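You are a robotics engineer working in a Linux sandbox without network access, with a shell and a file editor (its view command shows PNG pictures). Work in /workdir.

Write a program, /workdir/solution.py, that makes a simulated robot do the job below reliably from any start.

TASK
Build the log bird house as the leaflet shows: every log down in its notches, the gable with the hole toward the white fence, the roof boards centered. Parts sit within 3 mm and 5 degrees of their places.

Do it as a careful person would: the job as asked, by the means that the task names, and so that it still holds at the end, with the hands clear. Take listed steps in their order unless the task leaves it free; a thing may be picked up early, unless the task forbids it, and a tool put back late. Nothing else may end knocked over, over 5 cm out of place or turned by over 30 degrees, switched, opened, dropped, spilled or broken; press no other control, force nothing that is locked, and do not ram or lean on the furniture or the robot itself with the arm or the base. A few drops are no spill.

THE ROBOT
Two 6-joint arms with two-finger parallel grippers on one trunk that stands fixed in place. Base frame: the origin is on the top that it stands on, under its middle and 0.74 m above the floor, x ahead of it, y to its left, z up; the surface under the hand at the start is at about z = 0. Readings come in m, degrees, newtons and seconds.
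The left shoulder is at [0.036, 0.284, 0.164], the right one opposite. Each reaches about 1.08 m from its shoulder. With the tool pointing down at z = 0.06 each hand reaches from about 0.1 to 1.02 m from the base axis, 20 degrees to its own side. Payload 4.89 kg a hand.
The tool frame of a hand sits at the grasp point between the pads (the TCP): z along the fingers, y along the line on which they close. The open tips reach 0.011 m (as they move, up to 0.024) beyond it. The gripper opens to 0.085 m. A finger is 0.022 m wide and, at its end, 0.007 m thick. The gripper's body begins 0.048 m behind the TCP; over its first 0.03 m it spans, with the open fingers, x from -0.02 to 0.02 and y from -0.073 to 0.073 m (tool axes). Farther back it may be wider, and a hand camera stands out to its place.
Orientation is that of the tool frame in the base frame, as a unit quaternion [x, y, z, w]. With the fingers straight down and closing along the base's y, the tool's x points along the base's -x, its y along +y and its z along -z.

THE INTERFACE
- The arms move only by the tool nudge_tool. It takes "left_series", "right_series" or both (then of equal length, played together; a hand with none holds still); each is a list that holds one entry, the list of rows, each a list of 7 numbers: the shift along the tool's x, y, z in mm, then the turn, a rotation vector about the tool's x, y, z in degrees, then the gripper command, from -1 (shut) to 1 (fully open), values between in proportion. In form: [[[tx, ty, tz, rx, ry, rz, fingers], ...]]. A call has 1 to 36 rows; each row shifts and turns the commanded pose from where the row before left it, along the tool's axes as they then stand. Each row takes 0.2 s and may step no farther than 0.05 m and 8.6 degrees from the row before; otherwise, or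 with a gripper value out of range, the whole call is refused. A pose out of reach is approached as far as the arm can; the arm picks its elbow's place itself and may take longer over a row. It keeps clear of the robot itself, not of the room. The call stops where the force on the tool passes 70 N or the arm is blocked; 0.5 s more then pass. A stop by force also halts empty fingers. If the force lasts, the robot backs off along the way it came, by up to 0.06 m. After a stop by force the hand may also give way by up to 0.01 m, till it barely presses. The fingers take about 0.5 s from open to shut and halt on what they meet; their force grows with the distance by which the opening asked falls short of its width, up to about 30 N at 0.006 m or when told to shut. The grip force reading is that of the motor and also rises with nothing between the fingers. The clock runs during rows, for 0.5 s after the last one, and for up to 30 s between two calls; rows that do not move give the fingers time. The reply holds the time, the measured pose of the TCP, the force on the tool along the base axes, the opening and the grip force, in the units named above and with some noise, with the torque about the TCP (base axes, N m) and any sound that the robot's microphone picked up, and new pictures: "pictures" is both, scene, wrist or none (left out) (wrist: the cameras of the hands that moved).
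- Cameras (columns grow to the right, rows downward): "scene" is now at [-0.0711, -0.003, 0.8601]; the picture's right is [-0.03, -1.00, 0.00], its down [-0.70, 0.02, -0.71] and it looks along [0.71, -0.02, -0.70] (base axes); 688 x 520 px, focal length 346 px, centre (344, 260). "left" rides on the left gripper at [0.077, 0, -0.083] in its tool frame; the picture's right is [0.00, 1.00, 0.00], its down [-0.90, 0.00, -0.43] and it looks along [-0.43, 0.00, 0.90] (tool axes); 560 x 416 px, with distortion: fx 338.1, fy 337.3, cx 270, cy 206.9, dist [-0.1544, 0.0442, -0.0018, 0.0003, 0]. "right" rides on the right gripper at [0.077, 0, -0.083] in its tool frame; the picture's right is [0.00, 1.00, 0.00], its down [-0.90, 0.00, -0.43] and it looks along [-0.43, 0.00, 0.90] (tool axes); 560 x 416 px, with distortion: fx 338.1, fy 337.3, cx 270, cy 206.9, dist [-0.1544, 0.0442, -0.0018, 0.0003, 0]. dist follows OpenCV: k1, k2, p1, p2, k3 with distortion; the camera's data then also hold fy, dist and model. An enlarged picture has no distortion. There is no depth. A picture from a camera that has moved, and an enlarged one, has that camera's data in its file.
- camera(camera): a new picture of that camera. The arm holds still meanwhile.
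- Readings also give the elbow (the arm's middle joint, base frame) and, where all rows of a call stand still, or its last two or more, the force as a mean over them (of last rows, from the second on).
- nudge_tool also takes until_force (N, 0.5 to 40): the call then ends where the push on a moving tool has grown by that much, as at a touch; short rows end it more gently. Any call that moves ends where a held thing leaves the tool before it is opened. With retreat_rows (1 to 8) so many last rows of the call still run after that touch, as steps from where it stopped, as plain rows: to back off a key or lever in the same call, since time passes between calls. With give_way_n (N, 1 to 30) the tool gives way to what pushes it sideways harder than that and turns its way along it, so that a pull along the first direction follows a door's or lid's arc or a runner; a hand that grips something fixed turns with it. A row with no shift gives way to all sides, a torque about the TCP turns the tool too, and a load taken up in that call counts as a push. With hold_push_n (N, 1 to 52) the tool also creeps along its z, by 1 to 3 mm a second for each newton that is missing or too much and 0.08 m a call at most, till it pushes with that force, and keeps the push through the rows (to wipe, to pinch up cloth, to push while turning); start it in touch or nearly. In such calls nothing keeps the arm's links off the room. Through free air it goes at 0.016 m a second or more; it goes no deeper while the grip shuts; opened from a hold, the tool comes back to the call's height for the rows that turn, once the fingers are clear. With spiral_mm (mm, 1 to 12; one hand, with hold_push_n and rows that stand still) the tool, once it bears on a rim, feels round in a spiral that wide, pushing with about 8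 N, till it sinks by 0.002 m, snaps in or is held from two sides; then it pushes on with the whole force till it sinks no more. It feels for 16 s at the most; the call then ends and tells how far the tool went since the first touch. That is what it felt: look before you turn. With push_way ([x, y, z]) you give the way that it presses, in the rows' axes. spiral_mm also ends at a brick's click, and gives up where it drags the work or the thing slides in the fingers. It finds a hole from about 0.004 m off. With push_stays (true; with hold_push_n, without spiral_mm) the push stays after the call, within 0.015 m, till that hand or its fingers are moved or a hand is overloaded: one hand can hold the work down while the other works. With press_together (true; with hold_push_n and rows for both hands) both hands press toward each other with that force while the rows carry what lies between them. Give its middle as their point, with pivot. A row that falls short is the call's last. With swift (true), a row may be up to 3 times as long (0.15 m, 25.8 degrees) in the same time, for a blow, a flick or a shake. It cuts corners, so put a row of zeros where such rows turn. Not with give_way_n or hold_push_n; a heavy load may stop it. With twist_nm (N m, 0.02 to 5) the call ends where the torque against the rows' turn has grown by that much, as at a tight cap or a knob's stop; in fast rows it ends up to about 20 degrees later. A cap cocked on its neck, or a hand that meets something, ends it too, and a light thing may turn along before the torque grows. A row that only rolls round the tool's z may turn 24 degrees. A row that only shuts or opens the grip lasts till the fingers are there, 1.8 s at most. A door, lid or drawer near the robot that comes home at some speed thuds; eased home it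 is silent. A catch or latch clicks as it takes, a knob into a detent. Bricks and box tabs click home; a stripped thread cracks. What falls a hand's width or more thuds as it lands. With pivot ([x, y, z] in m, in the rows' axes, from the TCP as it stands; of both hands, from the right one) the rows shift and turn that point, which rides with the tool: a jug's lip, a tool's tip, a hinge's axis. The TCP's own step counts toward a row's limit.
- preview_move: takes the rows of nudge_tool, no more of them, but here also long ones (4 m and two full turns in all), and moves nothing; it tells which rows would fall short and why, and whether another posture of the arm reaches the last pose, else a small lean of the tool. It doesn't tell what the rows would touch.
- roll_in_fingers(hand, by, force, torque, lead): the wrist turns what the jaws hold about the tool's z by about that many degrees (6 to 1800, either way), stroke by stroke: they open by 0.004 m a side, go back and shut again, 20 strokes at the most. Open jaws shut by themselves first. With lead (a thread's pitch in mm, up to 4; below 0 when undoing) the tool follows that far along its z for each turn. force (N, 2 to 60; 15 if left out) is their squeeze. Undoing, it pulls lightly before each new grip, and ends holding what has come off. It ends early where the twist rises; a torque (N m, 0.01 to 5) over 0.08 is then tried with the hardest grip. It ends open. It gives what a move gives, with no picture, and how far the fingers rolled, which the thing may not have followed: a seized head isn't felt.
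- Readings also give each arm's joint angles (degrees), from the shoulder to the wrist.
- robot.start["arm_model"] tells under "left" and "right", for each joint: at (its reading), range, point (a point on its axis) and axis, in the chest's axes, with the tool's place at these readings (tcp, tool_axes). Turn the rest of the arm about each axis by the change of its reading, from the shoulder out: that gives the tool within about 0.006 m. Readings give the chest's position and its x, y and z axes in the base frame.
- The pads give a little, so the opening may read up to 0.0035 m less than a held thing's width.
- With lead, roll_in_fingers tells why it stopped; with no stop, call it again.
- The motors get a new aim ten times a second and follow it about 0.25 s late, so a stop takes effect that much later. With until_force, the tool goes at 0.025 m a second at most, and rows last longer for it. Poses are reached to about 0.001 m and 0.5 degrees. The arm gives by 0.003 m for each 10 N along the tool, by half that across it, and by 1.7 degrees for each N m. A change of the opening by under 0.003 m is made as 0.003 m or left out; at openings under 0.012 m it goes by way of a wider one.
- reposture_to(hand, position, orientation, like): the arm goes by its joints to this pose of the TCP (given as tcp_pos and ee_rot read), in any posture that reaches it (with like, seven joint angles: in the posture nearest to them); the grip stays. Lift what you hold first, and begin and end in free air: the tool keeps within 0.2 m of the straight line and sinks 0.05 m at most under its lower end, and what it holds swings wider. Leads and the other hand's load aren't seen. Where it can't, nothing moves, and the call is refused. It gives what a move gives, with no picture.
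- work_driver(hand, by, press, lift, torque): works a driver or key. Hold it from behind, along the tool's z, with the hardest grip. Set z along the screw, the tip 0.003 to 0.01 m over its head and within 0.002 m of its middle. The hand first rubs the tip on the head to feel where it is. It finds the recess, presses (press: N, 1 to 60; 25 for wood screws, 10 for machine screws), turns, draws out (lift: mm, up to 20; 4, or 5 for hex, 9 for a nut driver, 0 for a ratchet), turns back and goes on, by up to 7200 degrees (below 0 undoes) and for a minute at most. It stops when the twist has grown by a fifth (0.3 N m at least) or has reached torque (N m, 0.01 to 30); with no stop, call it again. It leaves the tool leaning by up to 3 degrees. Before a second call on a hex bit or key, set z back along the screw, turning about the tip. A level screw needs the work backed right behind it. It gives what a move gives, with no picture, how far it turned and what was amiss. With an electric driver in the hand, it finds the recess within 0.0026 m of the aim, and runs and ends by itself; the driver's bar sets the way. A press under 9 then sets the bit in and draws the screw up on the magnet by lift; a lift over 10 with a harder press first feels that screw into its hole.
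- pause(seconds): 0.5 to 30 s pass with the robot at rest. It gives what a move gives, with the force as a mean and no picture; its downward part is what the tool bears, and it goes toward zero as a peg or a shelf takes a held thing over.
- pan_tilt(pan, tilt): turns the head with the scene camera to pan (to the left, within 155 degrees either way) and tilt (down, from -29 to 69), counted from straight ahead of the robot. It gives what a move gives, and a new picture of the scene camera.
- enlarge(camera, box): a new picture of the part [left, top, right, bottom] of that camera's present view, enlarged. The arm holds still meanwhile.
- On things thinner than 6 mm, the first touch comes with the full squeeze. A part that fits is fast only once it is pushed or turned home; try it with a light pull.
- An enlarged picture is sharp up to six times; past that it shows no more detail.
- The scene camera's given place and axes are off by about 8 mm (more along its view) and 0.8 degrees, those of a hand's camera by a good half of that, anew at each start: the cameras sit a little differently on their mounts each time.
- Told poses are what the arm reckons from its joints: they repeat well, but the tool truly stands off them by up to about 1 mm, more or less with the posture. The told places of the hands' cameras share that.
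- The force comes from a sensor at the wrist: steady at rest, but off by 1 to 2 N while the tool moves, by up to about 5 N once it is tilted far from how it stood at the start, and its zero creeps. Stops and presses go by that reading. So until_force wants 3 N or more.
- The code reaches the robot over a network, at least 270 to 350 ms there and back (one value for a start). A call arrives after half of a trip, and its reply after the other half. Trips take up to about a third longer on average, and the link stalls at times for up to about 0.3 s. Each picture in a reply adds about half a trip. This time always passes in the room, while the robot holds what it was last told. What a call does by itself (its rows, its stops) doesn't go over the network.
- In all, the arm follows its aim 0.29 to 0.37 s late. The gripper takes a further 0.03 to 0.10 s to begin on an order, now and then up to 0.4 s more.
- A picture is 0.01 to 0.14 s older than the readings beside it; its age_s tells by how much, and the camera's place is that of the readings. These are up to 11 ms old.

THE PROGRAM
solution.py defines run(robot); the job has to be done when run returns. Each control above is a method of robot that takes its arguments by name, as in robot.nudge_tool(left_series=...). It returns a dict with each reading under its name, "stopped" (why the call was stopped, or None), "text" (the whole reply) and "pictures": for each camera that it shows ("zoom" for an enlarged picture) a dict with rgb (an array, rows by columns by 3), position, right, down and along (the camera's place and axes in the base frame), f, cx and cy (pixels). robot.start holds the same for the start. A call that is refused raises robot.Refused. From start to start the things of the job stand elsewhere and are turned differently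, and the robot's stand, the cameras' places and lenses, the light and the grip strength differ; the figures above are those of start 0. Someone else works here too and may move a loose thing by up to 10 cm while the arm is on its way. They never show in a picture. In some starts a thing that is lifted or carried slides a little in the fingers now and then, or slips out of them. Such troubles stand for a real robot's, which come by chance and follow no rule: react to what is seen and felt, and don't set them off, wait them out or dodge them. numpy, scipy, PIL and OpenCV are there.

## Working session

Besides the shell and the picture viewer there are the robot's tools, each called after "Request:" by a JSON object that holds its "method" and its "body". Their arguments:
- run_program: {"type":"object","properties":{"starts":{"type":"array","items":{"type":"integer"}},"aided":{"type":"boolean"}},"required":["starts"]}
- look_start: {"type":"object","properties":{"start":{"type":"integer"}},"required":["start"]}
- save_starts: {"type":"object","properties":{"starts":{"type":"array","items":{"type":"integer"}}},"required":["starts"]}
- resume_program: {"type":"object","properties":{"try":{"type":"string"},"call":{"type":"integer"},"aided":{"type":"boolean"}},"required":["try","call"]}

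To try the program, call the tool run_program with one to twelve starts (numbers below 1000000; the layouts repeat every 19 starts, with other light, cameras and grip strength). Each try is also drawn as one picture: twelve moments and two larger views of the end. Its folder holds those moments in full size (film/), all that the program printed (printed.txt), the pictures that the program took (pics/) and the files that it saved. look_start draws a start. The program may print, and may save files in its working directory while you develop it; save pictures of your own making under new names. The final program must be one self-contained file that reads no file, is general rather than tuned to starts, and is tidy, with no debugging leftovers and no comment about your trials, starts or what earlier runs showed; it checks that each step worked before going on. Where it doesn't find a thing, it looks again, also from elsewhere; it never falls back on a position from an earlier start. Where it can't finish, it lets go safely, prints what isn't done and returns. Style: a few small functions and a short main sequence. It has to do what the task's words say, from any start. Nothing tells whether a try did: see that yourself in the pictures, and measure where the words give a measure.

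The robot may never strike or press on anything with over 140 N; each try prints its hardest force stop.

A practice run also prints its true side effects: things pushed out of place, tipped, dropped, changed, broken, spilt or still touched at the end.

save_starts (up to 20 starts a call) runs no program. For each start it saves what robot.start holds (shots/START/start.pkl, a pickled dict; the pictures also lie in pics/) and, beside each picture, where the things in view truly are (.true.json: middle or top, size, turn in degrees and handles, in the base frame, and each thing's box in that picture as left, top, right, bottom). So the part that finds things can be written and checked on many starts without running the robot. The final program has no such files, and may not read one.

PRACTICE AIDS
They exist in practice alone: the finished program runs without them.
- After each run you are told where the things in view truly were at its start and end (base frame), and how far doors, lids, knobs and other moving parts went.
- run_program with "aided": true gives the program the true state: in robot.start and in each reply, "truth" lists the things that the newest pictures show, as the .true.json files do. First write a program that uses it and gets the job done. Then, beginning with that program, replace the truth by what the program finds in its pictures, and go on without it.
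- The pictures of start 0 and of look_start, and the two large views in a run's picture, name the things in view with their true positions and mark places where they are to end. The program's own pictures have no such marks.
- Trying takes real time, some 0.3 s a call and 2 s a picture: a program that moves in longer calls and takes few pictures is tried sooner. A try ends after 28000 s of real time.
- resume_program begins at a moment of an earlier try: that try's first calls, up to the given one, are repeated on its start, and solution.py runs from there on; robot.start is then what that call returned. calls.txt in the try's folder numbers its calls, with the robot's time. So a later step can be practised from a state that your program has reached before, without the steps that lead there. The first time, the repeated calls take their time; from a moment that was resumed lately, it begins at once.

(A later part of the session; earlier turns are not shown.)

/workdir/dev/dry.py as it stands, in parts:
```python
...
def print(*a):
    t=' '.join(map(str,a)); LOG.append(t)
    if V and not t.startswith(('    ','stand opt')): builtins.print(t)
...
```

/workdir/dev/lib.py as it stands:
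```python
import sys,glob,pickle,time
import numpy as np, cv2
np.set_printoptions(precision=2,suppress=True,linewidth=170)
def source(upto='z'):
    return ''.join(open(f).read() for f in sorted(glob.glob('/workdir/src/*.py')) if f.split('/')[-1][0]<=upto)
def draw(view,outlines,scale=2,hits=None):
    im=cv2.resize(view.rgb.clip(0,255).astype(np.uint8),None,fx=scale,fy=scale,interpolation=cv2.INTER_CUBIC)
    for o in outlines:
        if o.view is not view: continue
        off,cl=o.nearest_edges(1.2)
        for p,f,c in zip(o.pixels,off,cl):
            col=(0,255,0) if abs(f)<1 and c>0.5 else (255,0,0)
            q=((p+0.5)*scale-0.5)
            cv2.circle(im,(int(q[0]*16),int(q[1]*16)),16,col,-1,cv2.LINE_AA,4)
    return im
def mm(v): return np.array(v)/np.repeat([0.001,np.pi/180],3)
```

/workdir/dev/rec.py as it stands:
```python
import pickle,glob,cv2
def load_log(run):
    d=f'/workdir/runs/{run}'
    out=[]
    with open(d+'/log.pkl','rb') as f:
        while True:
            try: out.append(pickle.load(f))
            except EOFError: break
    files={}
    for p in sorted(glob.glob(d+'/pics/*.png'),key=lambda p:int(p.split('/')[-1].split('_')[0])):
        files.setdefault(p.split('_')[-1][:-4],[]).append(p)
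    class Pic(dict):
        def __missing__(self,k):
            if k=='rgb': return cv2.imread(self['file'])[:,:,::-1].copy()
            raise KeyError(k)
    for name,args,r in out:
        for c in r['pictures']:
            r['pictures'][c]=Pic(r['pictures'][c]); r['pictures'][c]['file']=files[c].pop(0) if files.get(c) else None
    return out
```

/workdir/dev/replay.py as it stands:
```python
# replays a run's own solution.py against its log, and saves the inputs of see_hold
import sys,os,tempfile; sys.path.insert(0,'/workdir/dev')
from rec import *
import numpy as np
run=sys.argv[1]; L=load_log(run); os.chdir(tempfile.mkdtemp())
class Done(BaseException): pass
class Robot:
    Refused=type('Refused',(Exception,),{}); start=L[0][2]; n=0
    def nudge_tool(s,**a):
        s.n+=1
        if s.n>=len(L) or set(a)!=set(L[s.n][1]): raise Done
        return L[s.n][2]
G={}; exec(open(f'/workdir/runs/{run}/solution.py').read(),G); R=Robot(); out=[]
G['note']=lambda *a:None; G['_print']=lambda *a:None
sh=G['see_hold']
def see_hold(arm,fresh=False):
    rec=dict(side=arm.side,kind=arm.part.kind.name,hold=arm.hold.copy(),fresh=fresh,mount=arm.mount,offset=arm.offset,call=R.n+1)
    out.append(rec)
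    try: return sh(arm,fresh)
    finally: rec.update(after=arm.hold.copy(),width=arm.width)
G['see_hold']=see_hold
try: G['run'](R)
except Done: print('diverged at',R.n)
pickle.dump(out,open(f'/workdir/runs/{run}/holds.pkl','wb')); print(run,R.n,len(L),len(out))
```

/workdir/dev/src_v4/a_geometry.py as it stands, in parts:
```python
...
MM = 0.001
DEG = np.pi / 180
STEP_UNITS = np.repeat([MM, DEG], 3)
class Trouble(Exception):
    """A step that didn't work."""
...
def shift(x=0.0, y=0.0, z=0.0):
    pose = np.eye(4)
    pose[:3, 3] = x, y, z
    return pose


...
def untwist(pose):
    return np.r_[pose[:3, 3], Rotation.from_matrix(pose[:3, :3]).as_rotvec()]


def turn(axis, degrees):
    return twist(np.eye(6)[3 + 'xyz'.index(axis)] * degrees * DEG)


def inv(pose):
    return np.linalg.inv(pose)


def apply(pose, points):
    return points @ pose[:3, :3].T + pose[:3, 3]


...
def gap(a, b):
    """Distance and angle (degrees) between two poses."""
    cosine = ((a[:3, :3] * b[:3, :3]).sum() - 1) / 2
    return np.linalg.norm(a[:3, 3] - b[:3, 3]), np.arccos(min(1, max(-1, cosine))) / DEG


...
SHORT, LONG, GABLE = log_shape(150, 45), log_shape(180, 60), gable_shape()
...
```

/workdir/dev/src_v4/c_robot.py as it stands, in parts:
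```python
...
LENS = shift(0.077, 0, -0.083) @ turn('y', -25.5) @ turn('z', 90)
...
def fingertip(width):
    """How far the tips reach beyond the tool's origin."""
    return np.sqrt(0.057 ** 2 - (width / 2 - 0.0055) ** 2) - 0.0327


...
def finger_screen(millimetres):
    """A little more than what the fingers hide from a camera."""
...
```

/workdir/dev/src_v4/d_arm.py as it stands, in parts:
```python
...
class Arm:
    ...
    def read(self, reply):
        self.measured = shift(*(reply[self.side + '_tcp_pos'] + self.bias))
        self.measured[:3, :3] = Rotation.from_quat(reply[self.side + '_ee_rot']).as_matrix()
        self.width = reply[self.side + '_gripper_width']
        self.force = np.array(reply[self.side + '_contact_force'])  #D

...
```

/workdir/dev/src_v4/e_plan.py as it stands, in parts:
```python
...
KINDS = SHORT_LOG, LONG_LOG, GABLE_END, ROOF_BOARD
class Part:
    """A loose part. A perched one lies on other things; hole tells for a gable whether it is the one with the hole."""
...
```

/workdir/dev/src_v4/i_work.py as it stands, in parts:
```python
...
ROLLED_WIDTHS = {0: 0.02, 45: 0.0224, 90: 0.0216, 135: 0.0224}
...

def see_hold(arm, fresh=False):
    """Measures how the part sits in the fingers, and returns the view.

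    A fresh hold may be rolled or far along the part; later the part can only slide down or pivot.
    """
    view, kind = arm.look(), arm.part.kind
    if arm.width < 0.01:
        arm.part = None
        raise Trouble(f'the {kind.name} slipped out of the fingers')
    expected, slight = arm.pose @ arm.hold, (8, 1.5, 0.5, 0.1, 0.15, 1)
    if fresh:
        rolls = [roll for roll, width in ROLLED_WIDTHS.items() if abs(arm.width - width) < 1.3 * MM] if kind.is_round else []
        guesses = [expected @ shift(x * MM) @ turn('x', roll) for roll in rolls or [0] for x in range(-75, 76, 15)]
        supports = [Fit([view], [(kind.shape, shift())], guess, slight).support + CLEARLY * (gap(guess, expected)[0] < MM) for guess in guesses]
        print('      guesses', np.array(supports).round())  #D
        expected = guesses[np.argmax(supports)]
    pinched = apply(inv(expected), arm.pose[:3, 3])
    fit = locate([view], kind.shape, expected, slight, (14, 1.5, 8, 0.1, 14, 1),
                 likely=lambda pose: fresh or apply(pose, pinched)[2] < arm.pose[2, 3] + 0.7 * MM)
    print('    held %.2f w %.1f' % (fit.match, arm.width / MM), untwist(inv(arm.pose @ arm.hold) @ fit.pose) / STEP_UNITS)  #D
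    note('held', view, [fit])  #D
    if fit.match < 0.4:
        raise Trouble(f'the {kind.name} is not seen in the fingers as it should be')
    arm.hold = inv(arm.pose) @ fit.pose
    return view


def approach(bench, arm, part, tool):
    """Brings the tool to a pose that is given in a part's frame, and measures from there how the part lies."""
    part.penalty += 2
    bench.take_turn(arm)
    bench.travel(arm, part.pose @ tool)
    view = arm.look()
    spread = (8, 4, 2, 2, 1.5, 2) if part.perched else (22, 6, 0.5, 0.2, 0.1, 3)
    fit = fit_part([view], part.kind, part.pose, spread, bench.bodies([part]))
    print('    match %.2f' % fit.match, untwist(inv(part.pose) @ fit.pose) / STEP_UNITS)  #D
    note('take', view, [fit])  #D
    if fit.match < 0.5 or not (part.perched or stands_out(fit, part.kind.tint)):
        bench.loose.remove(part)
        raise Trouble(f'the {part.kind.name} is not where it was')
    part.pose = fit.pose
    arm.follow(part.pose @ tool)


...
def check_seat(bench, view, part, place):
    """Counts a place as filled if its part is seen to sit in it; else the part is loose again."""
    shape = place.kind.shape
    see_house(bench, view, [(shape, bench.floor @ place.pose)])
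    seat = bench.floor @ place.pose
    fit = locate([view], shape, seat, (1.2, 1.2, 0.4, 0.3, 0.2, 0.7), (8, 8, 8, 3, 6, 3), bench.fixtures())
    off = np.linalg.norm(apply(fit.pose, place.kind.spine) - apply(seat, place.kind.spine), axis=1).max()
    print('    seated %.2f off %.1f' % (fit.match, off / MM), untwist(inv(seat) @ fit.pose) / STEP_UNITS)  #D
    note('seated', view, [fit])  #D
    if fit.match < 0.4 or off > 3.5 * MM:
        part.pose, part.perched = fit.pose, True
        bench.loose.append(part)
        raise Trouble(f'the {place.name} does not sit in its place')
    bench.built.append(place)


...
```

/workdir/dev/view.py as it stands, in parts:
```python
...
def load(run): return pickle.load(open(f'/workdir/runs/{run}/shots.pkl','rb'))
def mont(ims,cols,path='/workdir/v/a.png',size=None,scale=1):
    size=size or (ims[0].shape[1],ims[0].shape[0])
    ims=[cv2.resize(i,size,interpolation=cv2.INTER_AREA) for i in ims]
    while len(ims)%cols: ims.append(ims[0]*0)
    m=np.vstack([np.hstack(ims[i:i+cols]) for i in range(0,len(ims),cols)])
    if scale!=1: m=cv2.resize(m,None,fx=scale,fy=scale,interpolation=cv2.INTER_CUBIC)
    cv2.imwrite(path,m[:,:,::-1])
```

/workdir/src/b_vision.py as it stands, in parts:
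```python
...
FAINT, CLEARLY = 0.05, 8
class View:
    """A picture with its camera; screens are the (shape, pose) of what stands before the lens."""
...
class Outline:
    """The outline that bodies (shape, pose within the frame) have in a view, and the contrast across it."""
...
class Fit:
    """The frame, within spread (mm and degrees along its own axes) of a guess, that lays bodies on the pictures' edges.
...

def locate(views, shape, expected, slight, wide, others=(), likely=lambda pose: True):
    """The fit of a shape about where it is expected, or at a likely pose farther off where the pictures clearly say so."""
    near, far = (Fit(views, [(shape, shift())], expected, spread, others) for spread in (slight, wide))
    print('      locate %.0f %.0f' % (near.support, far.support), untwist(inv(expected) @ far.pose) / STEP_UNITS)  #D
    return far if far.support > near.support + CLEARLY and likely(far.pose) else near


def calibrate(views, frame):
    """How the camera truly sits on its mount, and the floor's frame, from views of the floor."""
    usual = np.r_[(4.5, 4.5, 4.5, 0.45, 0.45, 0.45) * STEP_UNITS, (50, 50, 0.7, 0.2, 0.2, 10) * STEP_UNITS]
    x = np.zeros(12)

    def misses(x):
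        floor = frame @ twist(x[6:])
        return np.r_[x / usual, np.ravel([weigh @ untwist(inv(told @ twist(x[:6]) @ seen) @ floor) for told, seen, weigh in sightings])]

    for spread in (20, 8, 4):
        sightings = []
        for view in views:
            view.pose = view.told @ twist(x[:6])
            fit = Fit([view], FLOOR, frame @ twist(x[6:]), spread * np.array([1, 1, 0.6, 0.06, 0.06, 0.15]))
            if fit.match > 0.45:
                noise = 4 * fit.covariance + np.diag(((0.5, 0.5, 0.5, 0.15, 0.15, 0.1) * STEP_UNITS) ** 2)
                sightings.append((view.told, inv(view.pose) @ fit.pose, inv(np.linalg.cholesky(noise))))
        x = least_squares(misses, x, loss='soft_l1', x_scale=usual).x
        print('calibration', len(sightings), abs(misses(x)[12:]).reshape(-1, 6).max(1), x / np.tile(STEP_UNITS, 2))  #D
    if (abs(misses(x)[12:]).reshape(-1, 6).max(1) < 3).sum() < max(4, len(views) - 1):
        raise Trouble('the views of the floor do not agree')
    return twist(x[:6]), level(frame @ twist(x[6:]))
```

```bash
cd /workdir; (python3 dev/replay.py 018_start22 > v/rep_b.txt 2>&1 &) ; python3 dev/replay.py 018_start37 > v/rep_c.txt 2>&1; sleep 20; cat v/rep_b.txt v/rep_c.txt; grep -n "held" runs/018_start{22,33,37}/out.txt | awk '{ s=$0; gsub(/[\[\]]/," ",s); n=split(s,a," "); x=a[n-5]; z=a[n-3]; p=a[n-1]; if (x*x>9 || z*z>3 || p*p>2 || a[3]<0.7) print }' | cut -c1-140
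```

```text
018_start22 580 581 62
018_start37 656 657 65
runs/018_start22/out.txt:31:    held 0.55 w 19.9 [-0.15 -0.06  0.31  0.   -0.02 -0.08]
runs/018_start22/out.txt:34:    held 0.61 w 19.9 [-0.01  0.06  0.11 -0.   -0.    0.05]
runs/018_start22/out.txt:51:    held 0.67 w 19.9 [ 0.04 -0.03 -0.03 -0.    0.01 -0.04]
runs/018_start22/out.txt:54:    held 0.61 w 19.9 [-0.03 -0.02  0.02 -0.    0.01  0.02]
runs/018_start22/out.txt:128:    held 0.59 w 19.9 [-0.01 -0.12  0.    0.    0.04 -0.07]
runs/018_start22/out.txt:131:    held 0.65 w 19.9 [0.05 0.04 0.05 0.   0.03 0.05]
runs/018_start22/out.txt:148:    held 0.68 w 19.9 [-0.31 -0.07 -5.   -0.    0.4   0.11]
runs/018_start22/out.txt:285:    held 0.46 w 19.9 [31.15 -0.34 -0.14  0.   -0.01 -0.32]
runs/018_start22/out.txt:288:    held 0.31 w 20.8 [ 2.73 -0.46 -0.05  0.01 -0.   -1.24]
runs/018_start33/out.txt:164:    held 0.53 w 20.1 [80.85 -0.66  0.04  0.    0.   -0.03]
runs/018_start33/out.txt:167:    held 0.56 w 20.1 [ 0.12  0.34 -0.01 -0.   -0.    0.2 ]
runs/018_start33/out.txt:170:    held 0.55 w 20.1 [-0.01  0.1  -0.   -0.    0.    0.16]
runs/018_start33/out.txt:175:    held 0.55 w 20.1 [-0.03  0.03  0.   -0.   -0.    0.05]
runs/018_start33/out.txt:180:    held 0.57 w 20.1 [ 0.04  0.01 -0.02 -0.   -0.    0.04]
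runs/018_start33/out.txt:185:    held 0.55 w 20.1 [ 0.05  0.03 -0.03 -0.   -0.    0.02]
runs/018_start33/out.txt:188:    held 0.54 w 20.1 [ 0.02 -0.02 -0.01 -0.    0.   -0.04]
runs/018_start33/out.txt:193:    held 0.55 w 20.1 [ 0.1   0.01 -0.05 -0.   -0.    0.02]
runs/018_start33/out.txt:198:    held 0.57 w 20.1 [-0.05 -0.03 -0.   -0.   -0.   -0.01]
runs/018_start37/out.txt:30:    held 0.68 w 19.9 [-0.04  0.05 -2.27  0.   -0.02 -0.05]
runs/018_start37/out.txt:50:    held 0.64 w 19.9 [-0.02  0.09  0.03  0.    0.02  0.02]
runs/018_start37/out.txt:175:    held 0.80 w 19.9 [-0.27  0.06 -3.83 -0.   -2.03 -0.04]
runs/018_start37/out.txt:286:    held 0.68 w 19.9 [-0.02  0.02  0.02 -0.    0.03 -0.01]
runs/018_start37/out.txt:289:    held 0.67 w 19.9 [-0.01 -0.01  0.04  0.    0.03 -0.  ]
runs/018_start37/out.txt:432:    held 0.68 w 38.1 [ 0.26  0.26 -0.32 -0.   -0.   -0.52]
```

```bash
cd /workdir; cat > dev/t_hold.py <<'EOF'
import sys; sys.path.insert(0,'/workdir/dev')
from lib import *; from view import *; from rec import *
exec(source('i'))
def note(*a): pass
class FakeArm:
    def __init__(s,rec,L):
        s.side=rec['side']; s.hold=rec['hold'].copy(); s.width=rec['width']; s.rec=rec
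        s.part=Part(next(k for k in KINDS if k.name==rec['kind']),None); s.reply=L[rec['call']][2]
    def look(s):
        v=View(s.reply['pictures'][s.side],s.rec['mount'],s.rec['offset']); s.pose=v.told@inv(LENS)
        v.screens=[(finger_screen(round(s.width/MM)),s.pose)]; s.view=v; return v
def holds(run):
    L=load_log(run); return [FakeArm(r,L) for r in pickle.load(open(f'/workdir/runs/{run}/holds.pkl','rb'))]
def model(arm,hold,scale=2):
    return draw(arm.view,[Outline(arm.view,[(arm.part.kind.shape,shift())],arm.pose@hold,(),5)],scale)
EOF
cat > /tmp/t.py <<'EOF'
exec(open('/workdir/dev/t_hold.py').read())
ims=[]
for run in ('018_start33','018_start22'):
    for a in holds(run):
        if a.rec['fresh'] and gap(a.rec['hold'],a.rec['after'])[0]>0.02:
            a.look(); print(run,a.rec['call'],a.part.kind.name, untwist(inv(a.rec['hold']))/STEP_UNITS)
            ims+= [model(a,a.rec['hold']),model(a,a.rec['after'])]
mont(ims,2,scale=0.7)
EOF
python3 /tmp/t.py
```

```text
018_start33 294 short log [ -0.     0.    15.82   0.   180.     0.  ]
018_start22 335 gable [ -0.     0.    44.12   0.   180.     0.  ]
```

View /workdir/v/a.png

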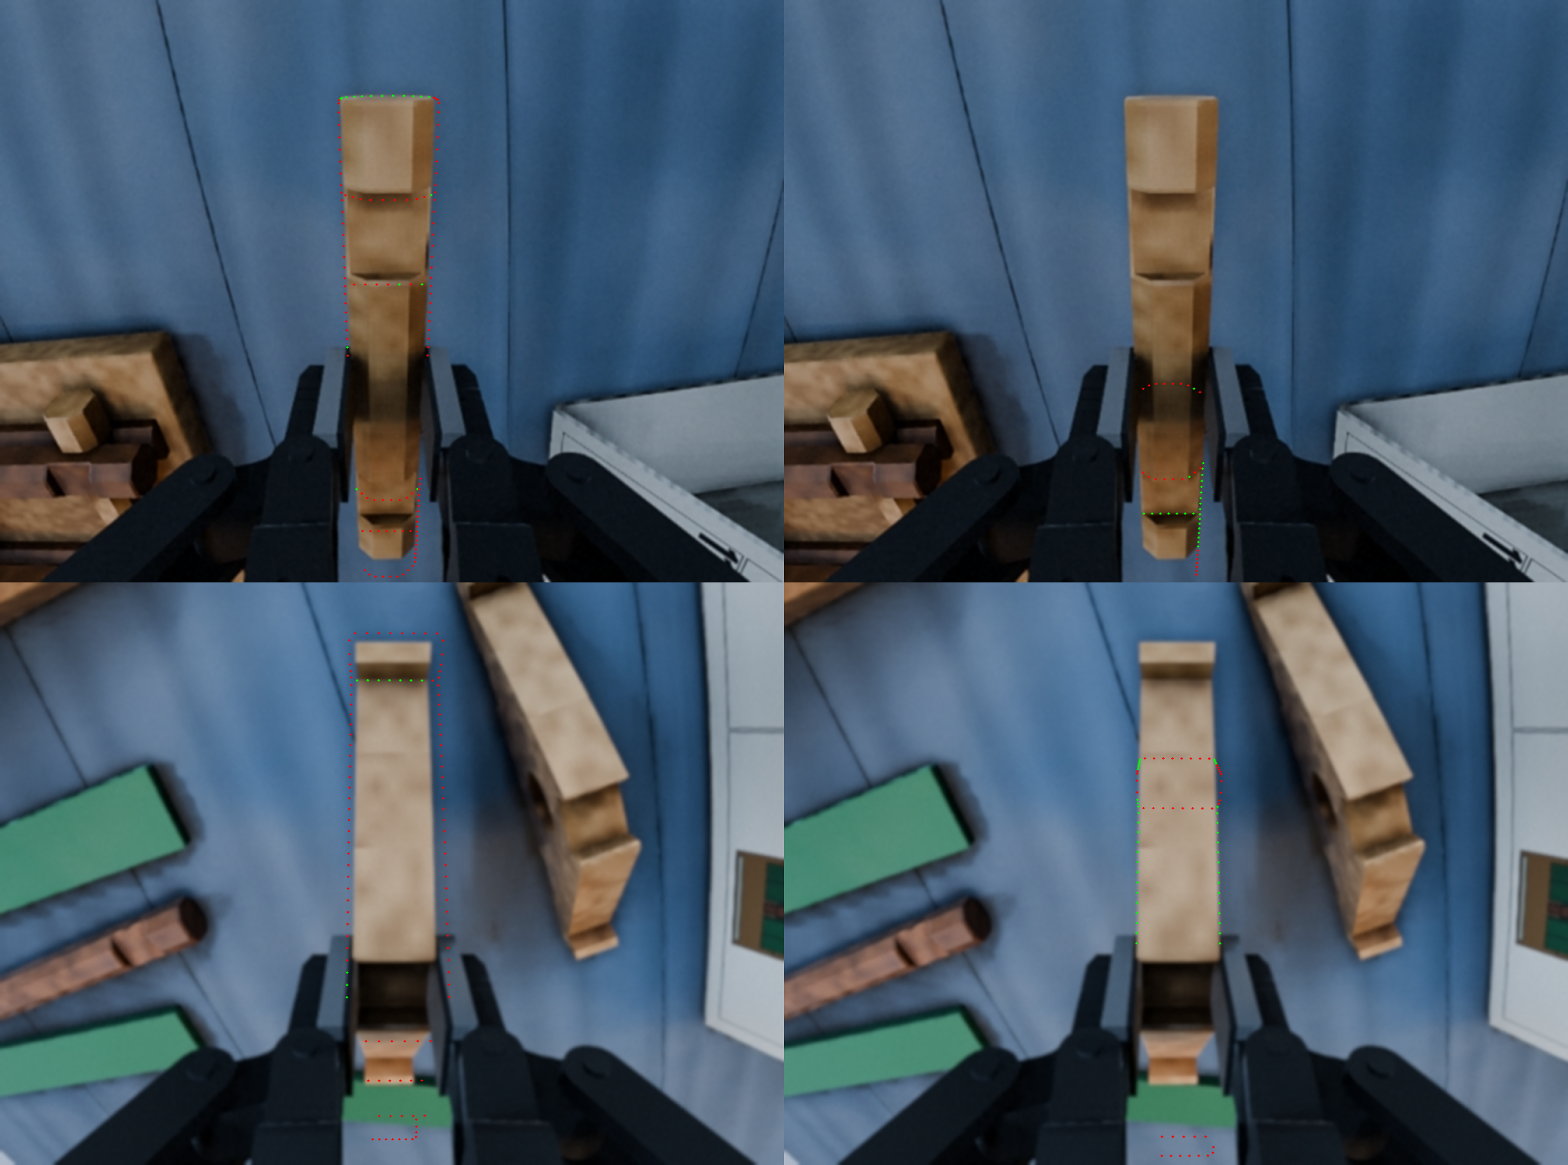

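```bash
cd /workdir; cp -r src dev/src_v5; python3 - <<'EOF'
import re
p='/workdir/src/b_vision.py'; s=open(p).read()
old=s[s.index('def locate('):s.index('def calibrate(')]
new='''def locate(views, bodies, expected, slight, wide, others=(), likely=lambda pose: True):
    """The fit of bodies about where they are expected, or at a likely frame farther off where the pictures clearly say so."""
    near, far = (Fit(views, bodies, expected, spread, others) for spread in (slight, wide))
    return far if far.support > near.support + CLEARLY and likely(far.pose) else near


'''
s=s.replace(old,new); open(p,'w').write(s)
p='/workdir/src/i_work.py'; s=open(p).read()
old=s[s.index('    expected, slight = arm.pose @ arm.hold'):s.index('def approach(')]
new='''    pinch = arm.pose @ shift(z=fingertip(arm.width) - 8 * MM) @ turn('y', -np.arcsin(arm.hold[2, 0] * np.sign(arm.hold[0, 0])) / DEG)
    expected, guesses = inv(pinch) @ arm.pose @ arm.hold, [shift()]
    if fresh:
        rolls = [roll for roll, width in ROLLED_WIDTHS.items() if abs(arm.width - width) < 1.3 * MM] if kind.is_round else []
        guesses = [shift(x * MM) @ turn('x', roll) for roll in rolls or [0] for x in range(-72, 73, 18)]
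    fits = [locate([view], [(kind.shape, expected @ guess)], pinch, (9, 1.5, 0.5, 0.1, 0.15, 1), (11, 1.5, 9, 0.1, 14, 1),
                   likely=lambda frame: fresh or frame[2, 3] < pinch[2, 3] + 0.7 * MM) for guess in guesses]
    fit, guess = max(zip(fits, guesses), key=lambda pair: pair[0].support - abs(pair[1][0, 3]) / (8 * MM))
    print('    held %.2f w %.1f' % (fit.match, arm.width / MM), untwist(inv(pinch) @ fit.pose) / STEP_UNITS, untwist(guess)[[0, 3]] / (MM, DEG), np.array([f.support for f in fits]).round() if fresh else '')  #D
    note('held', view, [fit])  #D
    if fit.match < 0.4:
        raise Trouble(f'the {kind.name} is not seen in the fingers as it should be')
    arm.hold = inv(arm.pose) @ fit.pose @ expected @ guess
    return view


'''
s=s.replace(old,new)
s=s.replace("fit = locate([view], shape, seat,","fit = locate([view], [(shape, shift())], seat,")
open(p,'w').write(s)
EOF
cat > /tmp/t.py <<'EOF'
exec(open('/workdir/dev/t_hold.py').read())
import builtins
for run in sys.argv[1:]:
    for a in holds(run):
        lines=[]
        print=lambda *x: lines.append(' '.join(map(str,x)))
        t=time.time()
        try: see_hold(a,a.rec['fresh'])
        except Trouble as e: lines.append(str(e))
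        d=gap(a.hold,a.rec['after'])
        if a.rec['fresh'] or d[0]>0.5*MM or d[1]>0.5: builtins.print(run[4:],a.rec['call'],a.rec['kind'][:5],'F' if a.rec['fresh'] else '-','%.1f %.1f'%(d[0]/MM,d[1]),'%.1fs'%(time.time()-t),' '.join(' '.join(lines).split())[:150])
EOF
python3 /tmp/t.py 018_start33 > v/h1.txt & python3 /tmp/t.py 018_start22 > v/h2.txt; wait; cat v/h1.txt v/h2.txt
```

```text
start33 80 short F 0.0 0.0 0.5s held 0.89 w 20.1 [ 0.56 0.56 -0.74 0. 0.04 -0.34] [0. 0.] [21. 33. 29. 29. 51. 26. 20. 10. 7.]
start33 96 short F 0.0 0.0 0.6s held 0.78 w 20.1 [ 0.26 0.46 -0.15 -0. 0.03 0.21] [0. 0.] [-3. -1. 1. 13. 29. 20. 13. -4. -2.]
start33 134 long  F 0.0 0.0 0.6s held 0.91 w 20.1 [-0.01 0.55 0.17 -0. -0. -0.07] [0. 0.] [20. 33. 32. 33. 53. 37. 18. 12. 6.]
start33 173 long  F 0.0 0.0 0.0s the long log slipped out of the fingers
start33 264 long  F 0.1 0.0 0.7s held 0.90 w 20.1 [-0.89 0.51 -0.26 0. 0.05 -0.48] [0. 0.] [27. 39. 39. 51. 59. 43. 34. 24. 19.]
start33 277 long  F 0.0 0.0 0.6s held 0.88 w 20.1 [ 0.28 0.55 -0.18 0. 0.01 0.04] [0. 0.] [19. 24. 34. 28. 46. 31. 17. 9. 4.]
start33 294 short F 80.9 0.2 0.6s held 0.89 w 20.1 [-0.22 0.01 6.97 0. 0.12 -0.13] [0. 0.] [16. 12. 5. 15. 53. 12. 15. 13. -0.]
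start33 332 short F 0.0 0.0 0.6s held 0.86 w 20.1 [-0.32 0.08 -0.57 0. 0.02 -0.09] [0. 0.] [13. 6. 13. 20. 45. 15. 6. 8. -0.]
start33 349 short F 0.0 0.0 0.6s held 0.88 w 20.1 [ 0.14 0.54 -0.22 -0. 0.03 0.1 ] [0. 0.] [20. 19. 23. 23. 45. 26. 16. 1. 1.]
start33 365 long  F 0.0 0.0 0.6s held 0.90 w 20.1 [ 0.13 0.54 -0.21 0. -0.06 0.23] [0. 0.] [20. 25. 31. 35. 52. 34. 16. 18. 5.]
start33 381 long  F 0.0 0.0 0.6s held 0.86 w 20.1 [ 0.11 0.52 -0.85 0. -0.04 0.07] [0. 0.] [22. 23. 29. 25. 44. 25. 12. 4. -1.]
start33 397 short F 0.0 0.0 0.6s held 0.89 w 20.1 [ 0.53 0.6 -0.36 0. -0.03 0.06] [0. 0.] [14. 7. 15. 23. 51. 18. 7. 14. -2.]
start33 413 short F 0.0 0.0 0.5s held 0.90 w 20.1 [-0.24 0.5 0.03 0. 0.01 -0.05] [0. 0.] [19. 18. 20. 27. 46. 25. 17. 3. 3.]
start33 429 long  F 0.0 0.0 0.6s held 0.88 w 20.1 [ 0.43 0.53 -0.3 0. 0.04 0.08] [0. 0.] [10. 14. 15. 14. 44. 22. 8. 8. 3.]
start33 439 long  F 0.0 0.0 0.7s held 0.91 w 20.1 [-0.13 0.32 -0.6 -0. 0.04 0.03] [0. 0.] [19. 22. 32. 31. 54. 37. 13. 19. 8.]
start33 478 long  F 0.0 0.0 0.6s held 0.90 w 20.1 [-0.02 -0.02 -0.05 -0. -0.03 0.18] [0. 0.] [22. 25. 25. 33. 47. 33. 14. 11. 7.]
start33 494 gable F 0.0 0.0 0.8s held 0.85 w 20.1 [ 0.39 0.03 0.25 -0. -0.02 -0.09] [0. 0.] [-34. -30. -31. 19. 42. -4. -22. -23. -24.]
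start33 510 gable F 0.0 0.0 0.6s held 0.92 w 19.5 [ 0.11 0.1 -0.21 -0.06 0.01 -0.2 ] [0. 0.] [-26. -19. -31. 22. 54. 18. -16. -7. -2.]
start33 559 long  F 0.0 0.0 0.0s the long log slipped out of the fingers
start33 568 long  F 0.2 0.0 1.8s held 0.95 w 21.7 [ 0.2 0.53 0.3 -0. -0. -0.15] [ 0. 90.] [-15. 12. 16. 1. 13. -10. -15. -7. -7. -2. 2. 16. 12. 58. -2. -1. -5. -1. -1. 12. 5. -4. 17. 
start33 615 roof  F 0.0 0.0 0.2s held 0.92 w 38.1 [ 0.1 -0. 0.29 0. 0. -0.16] [0. 0.] [12. 15. 21. 22. 39. 17. 10. 4. 2.]
start33 631 roof  F 0.0 0.0 0.3s held 0.94 w 38.1 [-0.41 -0.03 1.02 0. -0.07 0.34] [0. 0.] [ 7. 15. 24. 47. 66. 56. 10. -2. -0.]
start33 647 roof  F 0.0 0.0 0.2s held 0.93 w 38.1 [ 0.01 0.02 0.65 0. -0.04 0.15] [0. 0.] [11. 16. 20. 21. 41. 16. 11. 5. 1.]
start33 651 roof  - 0.6 0.2 0.0s held 0.90 w 38.1 [ 0.12 -0.05 -0.42 -0. 0.04 0.08] [0. 0.]
start33 663 roof  F 0.0 0.0 0.0s the roof board slipped out of the fingers
start33 672 roof  F 0.0 0.0 0.3s held 0.93 w 38.1 [-0.18 0.02 0.65 0. 0. -0.04] [0. 0.] [ 6. 13. 17. 24. 61. 53. 18. 12. 15.]
start22 96 short F 0.0 0.0 0.6s held 0.78 w 19.9 [ 0.57 -0.01 -0.23 -0. -0.03 0.06] [0. 0.] [10. 6. 14. 14. 34. 10. 4. 8. 0.]
start22 113 short F 0.0 0.0 0.6s held 0.85 w 19.9 [-0.15 0.49 0.09 0. 0.01 -0.13] [0. 0.] [13. 17. 17. 17. 34. 18. 7. -4. -2.]
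start22 129 long  F 0.0 0.0 0.0s the long log slipped out of the fingers
start22 140 long  F 0.0 0.0 0.6s held 0.90 w 19.9 [-0.26 0.48 0.06 -0. 0.02 -0.19] [0. 0.] [19. 20. 26. 34. 45. 36. 15. 12. 6.]
start22 156 long  F 0.0 0.0 0.0s the long log slipped out of the fingers
start22 188 long  F 0.0 0.0 0.5s held 0.91 w 19.9 [ 0.63 0.56 0.07 0. -0.03 -0.11] [0. 0.] [22. 24. 28. 32. 38. 26. 14. 4. -2.]
start22 205 short F 0.0 0.0 0.6s held 0.80 w 19.9 [ 0.07 -0.08 -0.04 -0. 0.06 0.17] [0. 0.] [10. 6. 11. 11. 36. 8. 4. 7. -1.]
start22 222 short F 0.0 0.0 0.5s held 0.83 w 19.9 [-0.6 0.51 0.09 0. -0. 0.08] [0. 0.] [10. 2. 11. 17. 32. 19. 6. -1. -3.]
start22 238 long  F 0.0 0.0 0.6s held 0.88 w 19.9 [-0.33 0.52 0.35 -0. -0.05 0.1 ] [0. 0.] [19. 20. 25. 36. 43. 32. 19. 11. 7.]
start22 254 long  F 0.0 0.0 0.6s held 0.90 w 19.9 [ 0.57 0.52 -0.23 -0. 0.02 0.02] [0. 0.] [20. 23. 27. 32. 38. 27. 12. 4. -3.]
start22 270 short F 0.0 0.0 0.7s held 0.85 w 19.9 [ 0.36 0.46 -0.18 -0. -0. -0.16] [0. 0.] [15. 18. 18. 24. 43. 26. 10. 8. 2.]
start22 286 short F 0.0 0.0 0.6s held 0.84 w 19.9 [ 0.05 0.46 -0.56 0. 0.05 -0.12] [0. 0.] [19. 9. 25. 28. 38. 22. 9. -3. -3.]
start22 302 long  F 0.0 0.0 0.6s held 0.89 w 19.9 [-0.39 0.53 0.18 -0. 0.01 -0.11] [0. 0.] [20. 20. 25. 36. 44. 30. 19. 11. 6.]
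start22 318 long  F 0.0 0.0 0.7s held 0.89 w 19.9 [ 0.6 0.48 -0.08 -0. 0.02 -0.14] [0. 0.] [10. 17. 19. 28. 53. 24. 15. 9. 9.]
start22 335 gable F 3.4 0.1 0.6s held 0.53 w 19.9 [ 1.44 -0.02 -0.12 0. 0. 0.19] [36. 0.] [-25. -27. -23. -11. -3. -10. 2. -5. -15.]
start22 356 gable F 0.0 0.0 0.7s held 0.80 w 19.9 [-0. 0.12 0.36 0.01 -0.02 -0.21] [0. 0.] [-37. -32. -31. 11. 34. 10. 4. -24. -23.]
start22 376 gable F 0.0 0.0 0.6s held 0.92 w 19.9 [-0.05 0.54 0.01 0. -0.03 0.07] [0. 0.] [-35. -30. -42. -16. 49. 30. -17. -4. -inf]
start22 393 long  F 0.0 0.0 0.7s held 0.84 w 19.9 [-0.08 -0.07 0.24 -0. -0.02 0.2 ] [0. 0.] [-5. -2. -9. 2. 37. 12. 5. 7. 3.]
start22 409 roof  F 0.0 0.0 0.5s held 0.88 w 37.9 [-0.34 0.02 1.02 0. -0.06 0.09] [0. 0.] [11. 15. 18. 20. 37. 16. 12. 7. 3.]
start22 425 roof  F 0.1 0.0 0.7s held 0.82 w 37.9 [-0.86 0.04 1.16 0.01 0.05 -0.08] [0. 0.] [ -3. 4. 2. 22. 49. 40. -2. -9. -25.]
start22 479 roof  F 0.0 0.0 0.5s held 0.85 w 37.9 [-0.69 -0.07 0.98 0. -0.07 0.13] [0. 0.] [11. 9. 16. 18. 33. 13. 13. -0. 4.]
start22 548 roof  F 0.0 0.0 0.5s held 0.93 w 37.9 [-0.2 0.52 -0.16 0. -0.02 0.18] [0. 0.] [13. 23. 28. 38. 46. 25. 20. 14. 13.]
```

```bash
cd /workdir; cat > /tmp/t.py <<'EOF'
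exec(open('/workdir/dev/t_hold.py').read())
a=[a for a in holds('018_start22') if a.rec['call']==335][0]
v=a.look(); arm=a
pinch = arm.pose @ shift(z=fingertip(arm.width) - 8 * MM) @ turn('y', -np.arcsin(arm.hold[2, 0] * np.sign(arm.hold[0, 0])) / DEG)
expected=inv(pinch)@arm.pose@arm.hold
for z in (0,5,10,15,20):
  for sp in ((11,1.5,9,0.1,14,1),(9,1.5,3,0.1,3,1)):
    f=Fit([v],[(GABLE,expected)],pinch@shift(z=z*MM),sp); print(z,round(f.support),round(f.match,2),untwist(inv(pinch)@f.pose)/STEP_UNITS)
EOF
python3 /tmp/t.py
```

```text
0 -3 0.48 [  3.1    0.93   9.27   0.02 -12.72  -0.71]
0 -20 0.34 [-10.23  -1.25   4.33  -0.01  -1.16   0.18]
5 -9 0.44 [ 0.18  0.49 15.15  0.01 -5.52 -0.33]
5 -27 0.29 [-12.38  -0.45   6.78  -0.    -0.52   0.77]
10 11 0.57 [-0.09 -0.1  18.25  0.02 -4.36  0.14]
10 -8 0.44 [-8.24 -0.27 16.24 -0.    3.32  0.5 ]
15 22 0.65 [ 0.48 -0.09 19.74  0.02 -5.71  0.2 ]
15 -7 0.45 [-0.28 -0.33 17.69 -0.01 -3.88  0.28]
20 66 0.89 [-0.89  0.13 26.9  -0.01 -0.11 -0.01]
20 51 0.81 [ 0.88  0.06 25.01 -0.02  0.2  -0.04]
```

```bash
cd /workdir; python3 - <<'EOF'
p='/workdir/src/i_work.py'; s=open(p).read()
old=s[s.index('def see_hold('):s.index('def approach(')]
new='''def likely_holds(arm, pinch, fresh):
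    """Poses of the held part about the pinch, each with a handicap: slid down and, if fresh, rolled or far along itself."""
    kind, expected = arm.part.kind, inv(pinch) @ arm.pose @ arm.hold
    slides = np.arange(0, -apply(expected, kind.corners)[:, 2].min() + MM, 10 * MM)
    rolls = [roll for roll, width in ROLLED_WIDTHS.items() if abs(arm.width - width) < 1.3 * MM and fresh and kind.is_round]
    for slide, along, roll in itertools.product(slides, range(-72, 73, 18) if fresh else [0], rolls or [0]):
        yield shift(z=slide) @ expected @ shift(along * MM) @ turn('x', roll), abs(along) / 8 + CLEARLY * (slide > 0)


def see_hold(arm, fresh=False):
    """Measures how the part sits in the fingers, and returns the view."""
    view, kind = arm.look(), arm.part.kind
    if arm.width < 0.01:
        arm.part = None
        raise Trouble(f'the {kind.name} slipped out of the fingers')
    tilt = np.arcsin(arm.hold[2, 0] * np.sign(arm.hold[0, 0])) / DEG
    pinch, options = arm.pose @ shift(z=fingertip(arm.width) - 5 * MM) @ turn('y', -tilt), []
    for pose, handicap in likely_holds(arm, pinch, fresh):
        fit = locate([view], [(kind.shape, pose)], pinch, (9, 1.5, 0.5, 0.1, 0.15, 1), (11, 1.5, 7, 0.1, 14, 1),
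                     likely=lambda frame: fresh or handicap or frame[2, 3] < pinch[2, 3] + 0.7 * MM)
        options.append((fit.support - handicap, fit, inv(arm.pose) @ fit.pose @ pose))
    _, fit, hold = max(options, key=lambda option: option[0])
    print('    held %.2f w %.1f' % (fit.match, arm.width / MM), untwist(inv(arm.hold) @ hold) / STEP_UNITS, np.sort([o[0] for o in options])[::-1][:4].round())  #D
    note('held', view, [fit])  #D
    if fit.match < 0.4:
        raise Trouble(f'the {kind.name} is not seen in the fingers as it should be')
    arm.hold = hold
    return view


'''
s=s.replace(old,new)
open(p,'w').write(s)
EOF
cat > dev/t_hold2.py <<'EOF'
exec(open('/workdir/dev/t_hold.py').read())
import builtins
for run in sys.argv[1:]:
    n=0; T=0
    for a in holds(run):
        lines=[]
        print=lambda *x: lines.append(' '.join(map(str,x)))
        t=time.time()
        try: see_hold(a,a.rec['fresh'])
        except Trouble as e: lines.append(str(e))
        d=gap(a.hold,a.rec['after']); n+=1; T+=time.time()-t
        if d[0]>0.5*MM or d[1]>0.5: builtins.print(run[4:],a.rec['call'],a.rec['kind'][:5],'F' if a.rec['fresh'] else '-','%.1f %.1f'%(d[0]/MM,d[1]),'%.1fs'%(time.time()-t),' '.join(' '.join(lines).split())[:150])
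    builtins.print(run,n,T)
EOF
python3 dev/t_hold2.py 018_start33 018_start23 017_start11 > v/h1.txt & python3 dev/t_hold2.py 018_start22 018_start37 018_start20 > v/h2.txt; wait; cat v/h1.txt v/h2.txt
```

```text
start33 294 short F 80.9 0.2 1.4s held 0.89 w 20.1 [ 0.23 0.01 -6.97 -0. 0.11 0.13] [53. 45. 19. 10.]
start22 224 short - 0.9 0.7 0.2s held 0.68 w 19.9 [-0.19 0. -4.06 0. -0.31 0.18] [18. 10.]
start22 335 gable F 40.4 0.4 3.0s held 0.89 w 19.9 [ 0.95 0.13 -26.9 0.01 -0.12 0.02] [58. 58. 6. 1.]Traceback (most recent call last):
  File "/workdir/dev/t_hold2.py", line 9, in <module>
    try: see_hold(a,a.rec['fresh'])
         ~~~~~~~~^^^^^^^^^^^^^^^^^^
  File "<string>", line 1368, in see_hold
ValueError: max() iterable argument is empty
Traceback (most recent call last):
  File "/workdir/dev/t_hold2.py", line 9, in <module>
    try: see_hold(a,a.rec['fresh'])
         ~~~~~~~~^^^^^^^^^^^^^^^^^^
  File "<string>", line 1368, in see_hold
ValueError: max() iterable argument is empty
```

```bash
cd /workdir; python3 - <<'EOF'
p='/workdir/src/i_work.py'; s=open(p).read()
s=s.replace("slides = np.arange(0, -apply(expected, kind.corners)[:, 2].min() + MM, 10 * MM)","slides = np.arange(0, max(MM, -apply(expected, kind.corners)[:, 2].min()), 10 * MM)")
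open(p,'w').write(s)
EOF
python3 dev/t_hold2.py 018_start33 018_start23 017_start11 > v/h1.txt & python3 dev/t_hold2.py 018_start22 018_start37 018_start20 > v/h2.txt; wait; cat v/h1.txt v/h2.txt
```

```text
start33 294 short F 80.9 0.2 1.5s held 0.89 w 20.1 [ 0.23 0.01 -6.97 -0. 0.11 0.13] [53. 45. 19. 10.]
start33 651 roof  - 0.6 0.2 0.1s held 0.90 w 38.1 [-0.13 -0.06 0.41 0. 0.04 -0.08] [38.]
018_start33 74 37.1941704750061
start23 437 roof  - 4.2 2.8 0.1s held 0.72 w 38.0 [ 0.07 -0.06 0.12 -0. 3.56 -0.59] [22.]
018_start23 59 33.46012282371521
start11 474 gable F 1.2 0.3 3.1s held 0.86 w 20.0 [ 0.3 0.22 -1.75 -0.02 -0.31 0.09] [49. 46. -2. -5.]
start11 527 gable F 0.1 0.6 0.3s held 0.84 w 60.8 [-0.57 0.03 -0.49 0.02 -0.03 0.07] [ 46. -6. -29. -32.]
start11 557 long  - 2.3 0.1 0.1s held 0.60 w 20.0 [ 0.04 -0.02 0.06 0. 0.01 -0.02] [9. 5.]
017_start11 60 35.13442802429199
start22 224 short - 0.9 0.7 0.1s held 0.68 w 19.9 [-0.19 0. -4.06 0. -0.31 0.18] [18.]
start22 335 gable F 40.4 0.4 2.8s held 0.89 w 19.9 [ 0.95 0.13 -26.9 0.01 -0.12 0.02] [58. 58. 6. 1.]
018_start22 62 32.668298959732056
start37 409 long  - 1.2 0.1 0.2s held 0.70 w 19.9 [-0.99 0.01 0.66 -0. -0.02 0.01] [22. -5.]
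018_start37 65 37.918559312820435
start20 273 long  - 0.7 0.0 0.2s held 0.67 w 20.0 [ 0.55 0.14 0.09 -0. -0. 0.1 ] [16. 2.]
018_start20 57 31.59815001487732
```

```bash
cd /workdir; grep -n -A22 "call 4[23]" runs/018_start23/out.txt | cut -c1-120 | head -50; cat > /tmp/t.py <<'EOF'
exec(open('/workdir/dev/t_hold.py').read())
H=holds('018_start23')
ims=[]
for a in H:
  if a.rec['call'] in (435,437,439):
    see_hold(a,a.rec['fresh']); print(a.rec['call'],untwist(inv(a.rec['hold'])@a.rec['after'])/STEP_UNITS)
    ims+=[model(a,a.rec['hold']),model(a,a.rec['after']),model(a,a.hold)]
mont(ims,3,scale=0.6)
EOF
python3 /tmp/t.py
```

```text
382:upper roof board call 426
383-  cost 0.1 
384-  take left roof board [902.  201.5 -15.8] -10/+0 lean 0
385-    match 0.97 [-0.38  0.06  0.19  0.   -0.01  0.01]
386-    width 38.0 None
387-      guesses [14. 17. 20. 19. 17. 40. 15.  9.  4.  1.  1.]
388-      locate 32 31 [ 0.35 -0.04 -2.36 -0.    1.69 -0.39]
389-    held 0.87 w 38.0 [ 0.48  0.3  -0.29  0.   -0.01 -0.09]
390-  put left upper roof board [  0.  32. 140.]
391-      locate 34 40 [-0.07 -0.03 -4.04  0.    0.74 -0.01]
392-    held 0.88 w 38.0 [0.11 0.78 0.27 0.   0.06 0.02]
393-    house 0.83 [836.7 -29.5  -1.7] [-0.68 -0.21  0.28]
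394-      locate 12 38 [-0.17 -0.87 -4.04  0.    0.82 -0.07]
395-    held 0.91 w 38.0 [-0.17 -0.87 -4.04  0.    0.82 -0.07]
396-    house 0.82 [836.8 -29.3  -1.6] [-0.51 -0.27  0.29]
397-      locate 38 38 [-0.   -0.06 -0.13  0.   -0.02 -0.03]
398-    held 0.92 w 38.0 [-0.   -0.06 -0.07  0.   -0.01 -0.03]
399-    house 0.83 [836.4 -29.4  -1.7] [-0.8  -0.27  0.34]
400-    down None short 2.4 [ 0.7 -0.4  1.2]
401-    home short 0.4 [ 0.3 -0.9  0.9]
402-    house 0.81 [836.7 -29.4  -1.7] [-0.48 -0.25  0.27]
403-      locate 60 61 [-0.4   0.26 -0.78 -0.01  0.99 -0.03]
404-    seated 0.95 off 0.6 [-0.4   0.25 -0.11  0.03  0.16 -0.02]
    held 0.88 w 38.0 [0.11 0.77 0.28 0.   0.06 0.02] [34.]
435 [0.11 0.78 0.27 0.   0.06 0.02]
    held 0.72 w 38.0 [ 0.07 -0.06  0.12 -0.    3.56 -0.59] [22.]
437 [-0.17 -0.87 -4.04  0.    0.82 -0.07]
    held 0.92 w 38.0 [-0.   -0.06 -0.08  0.   -0.01 -0.03] [38.]
439 [-0.   -0.06 -0.07  0.   -0.01 -0.03]
```

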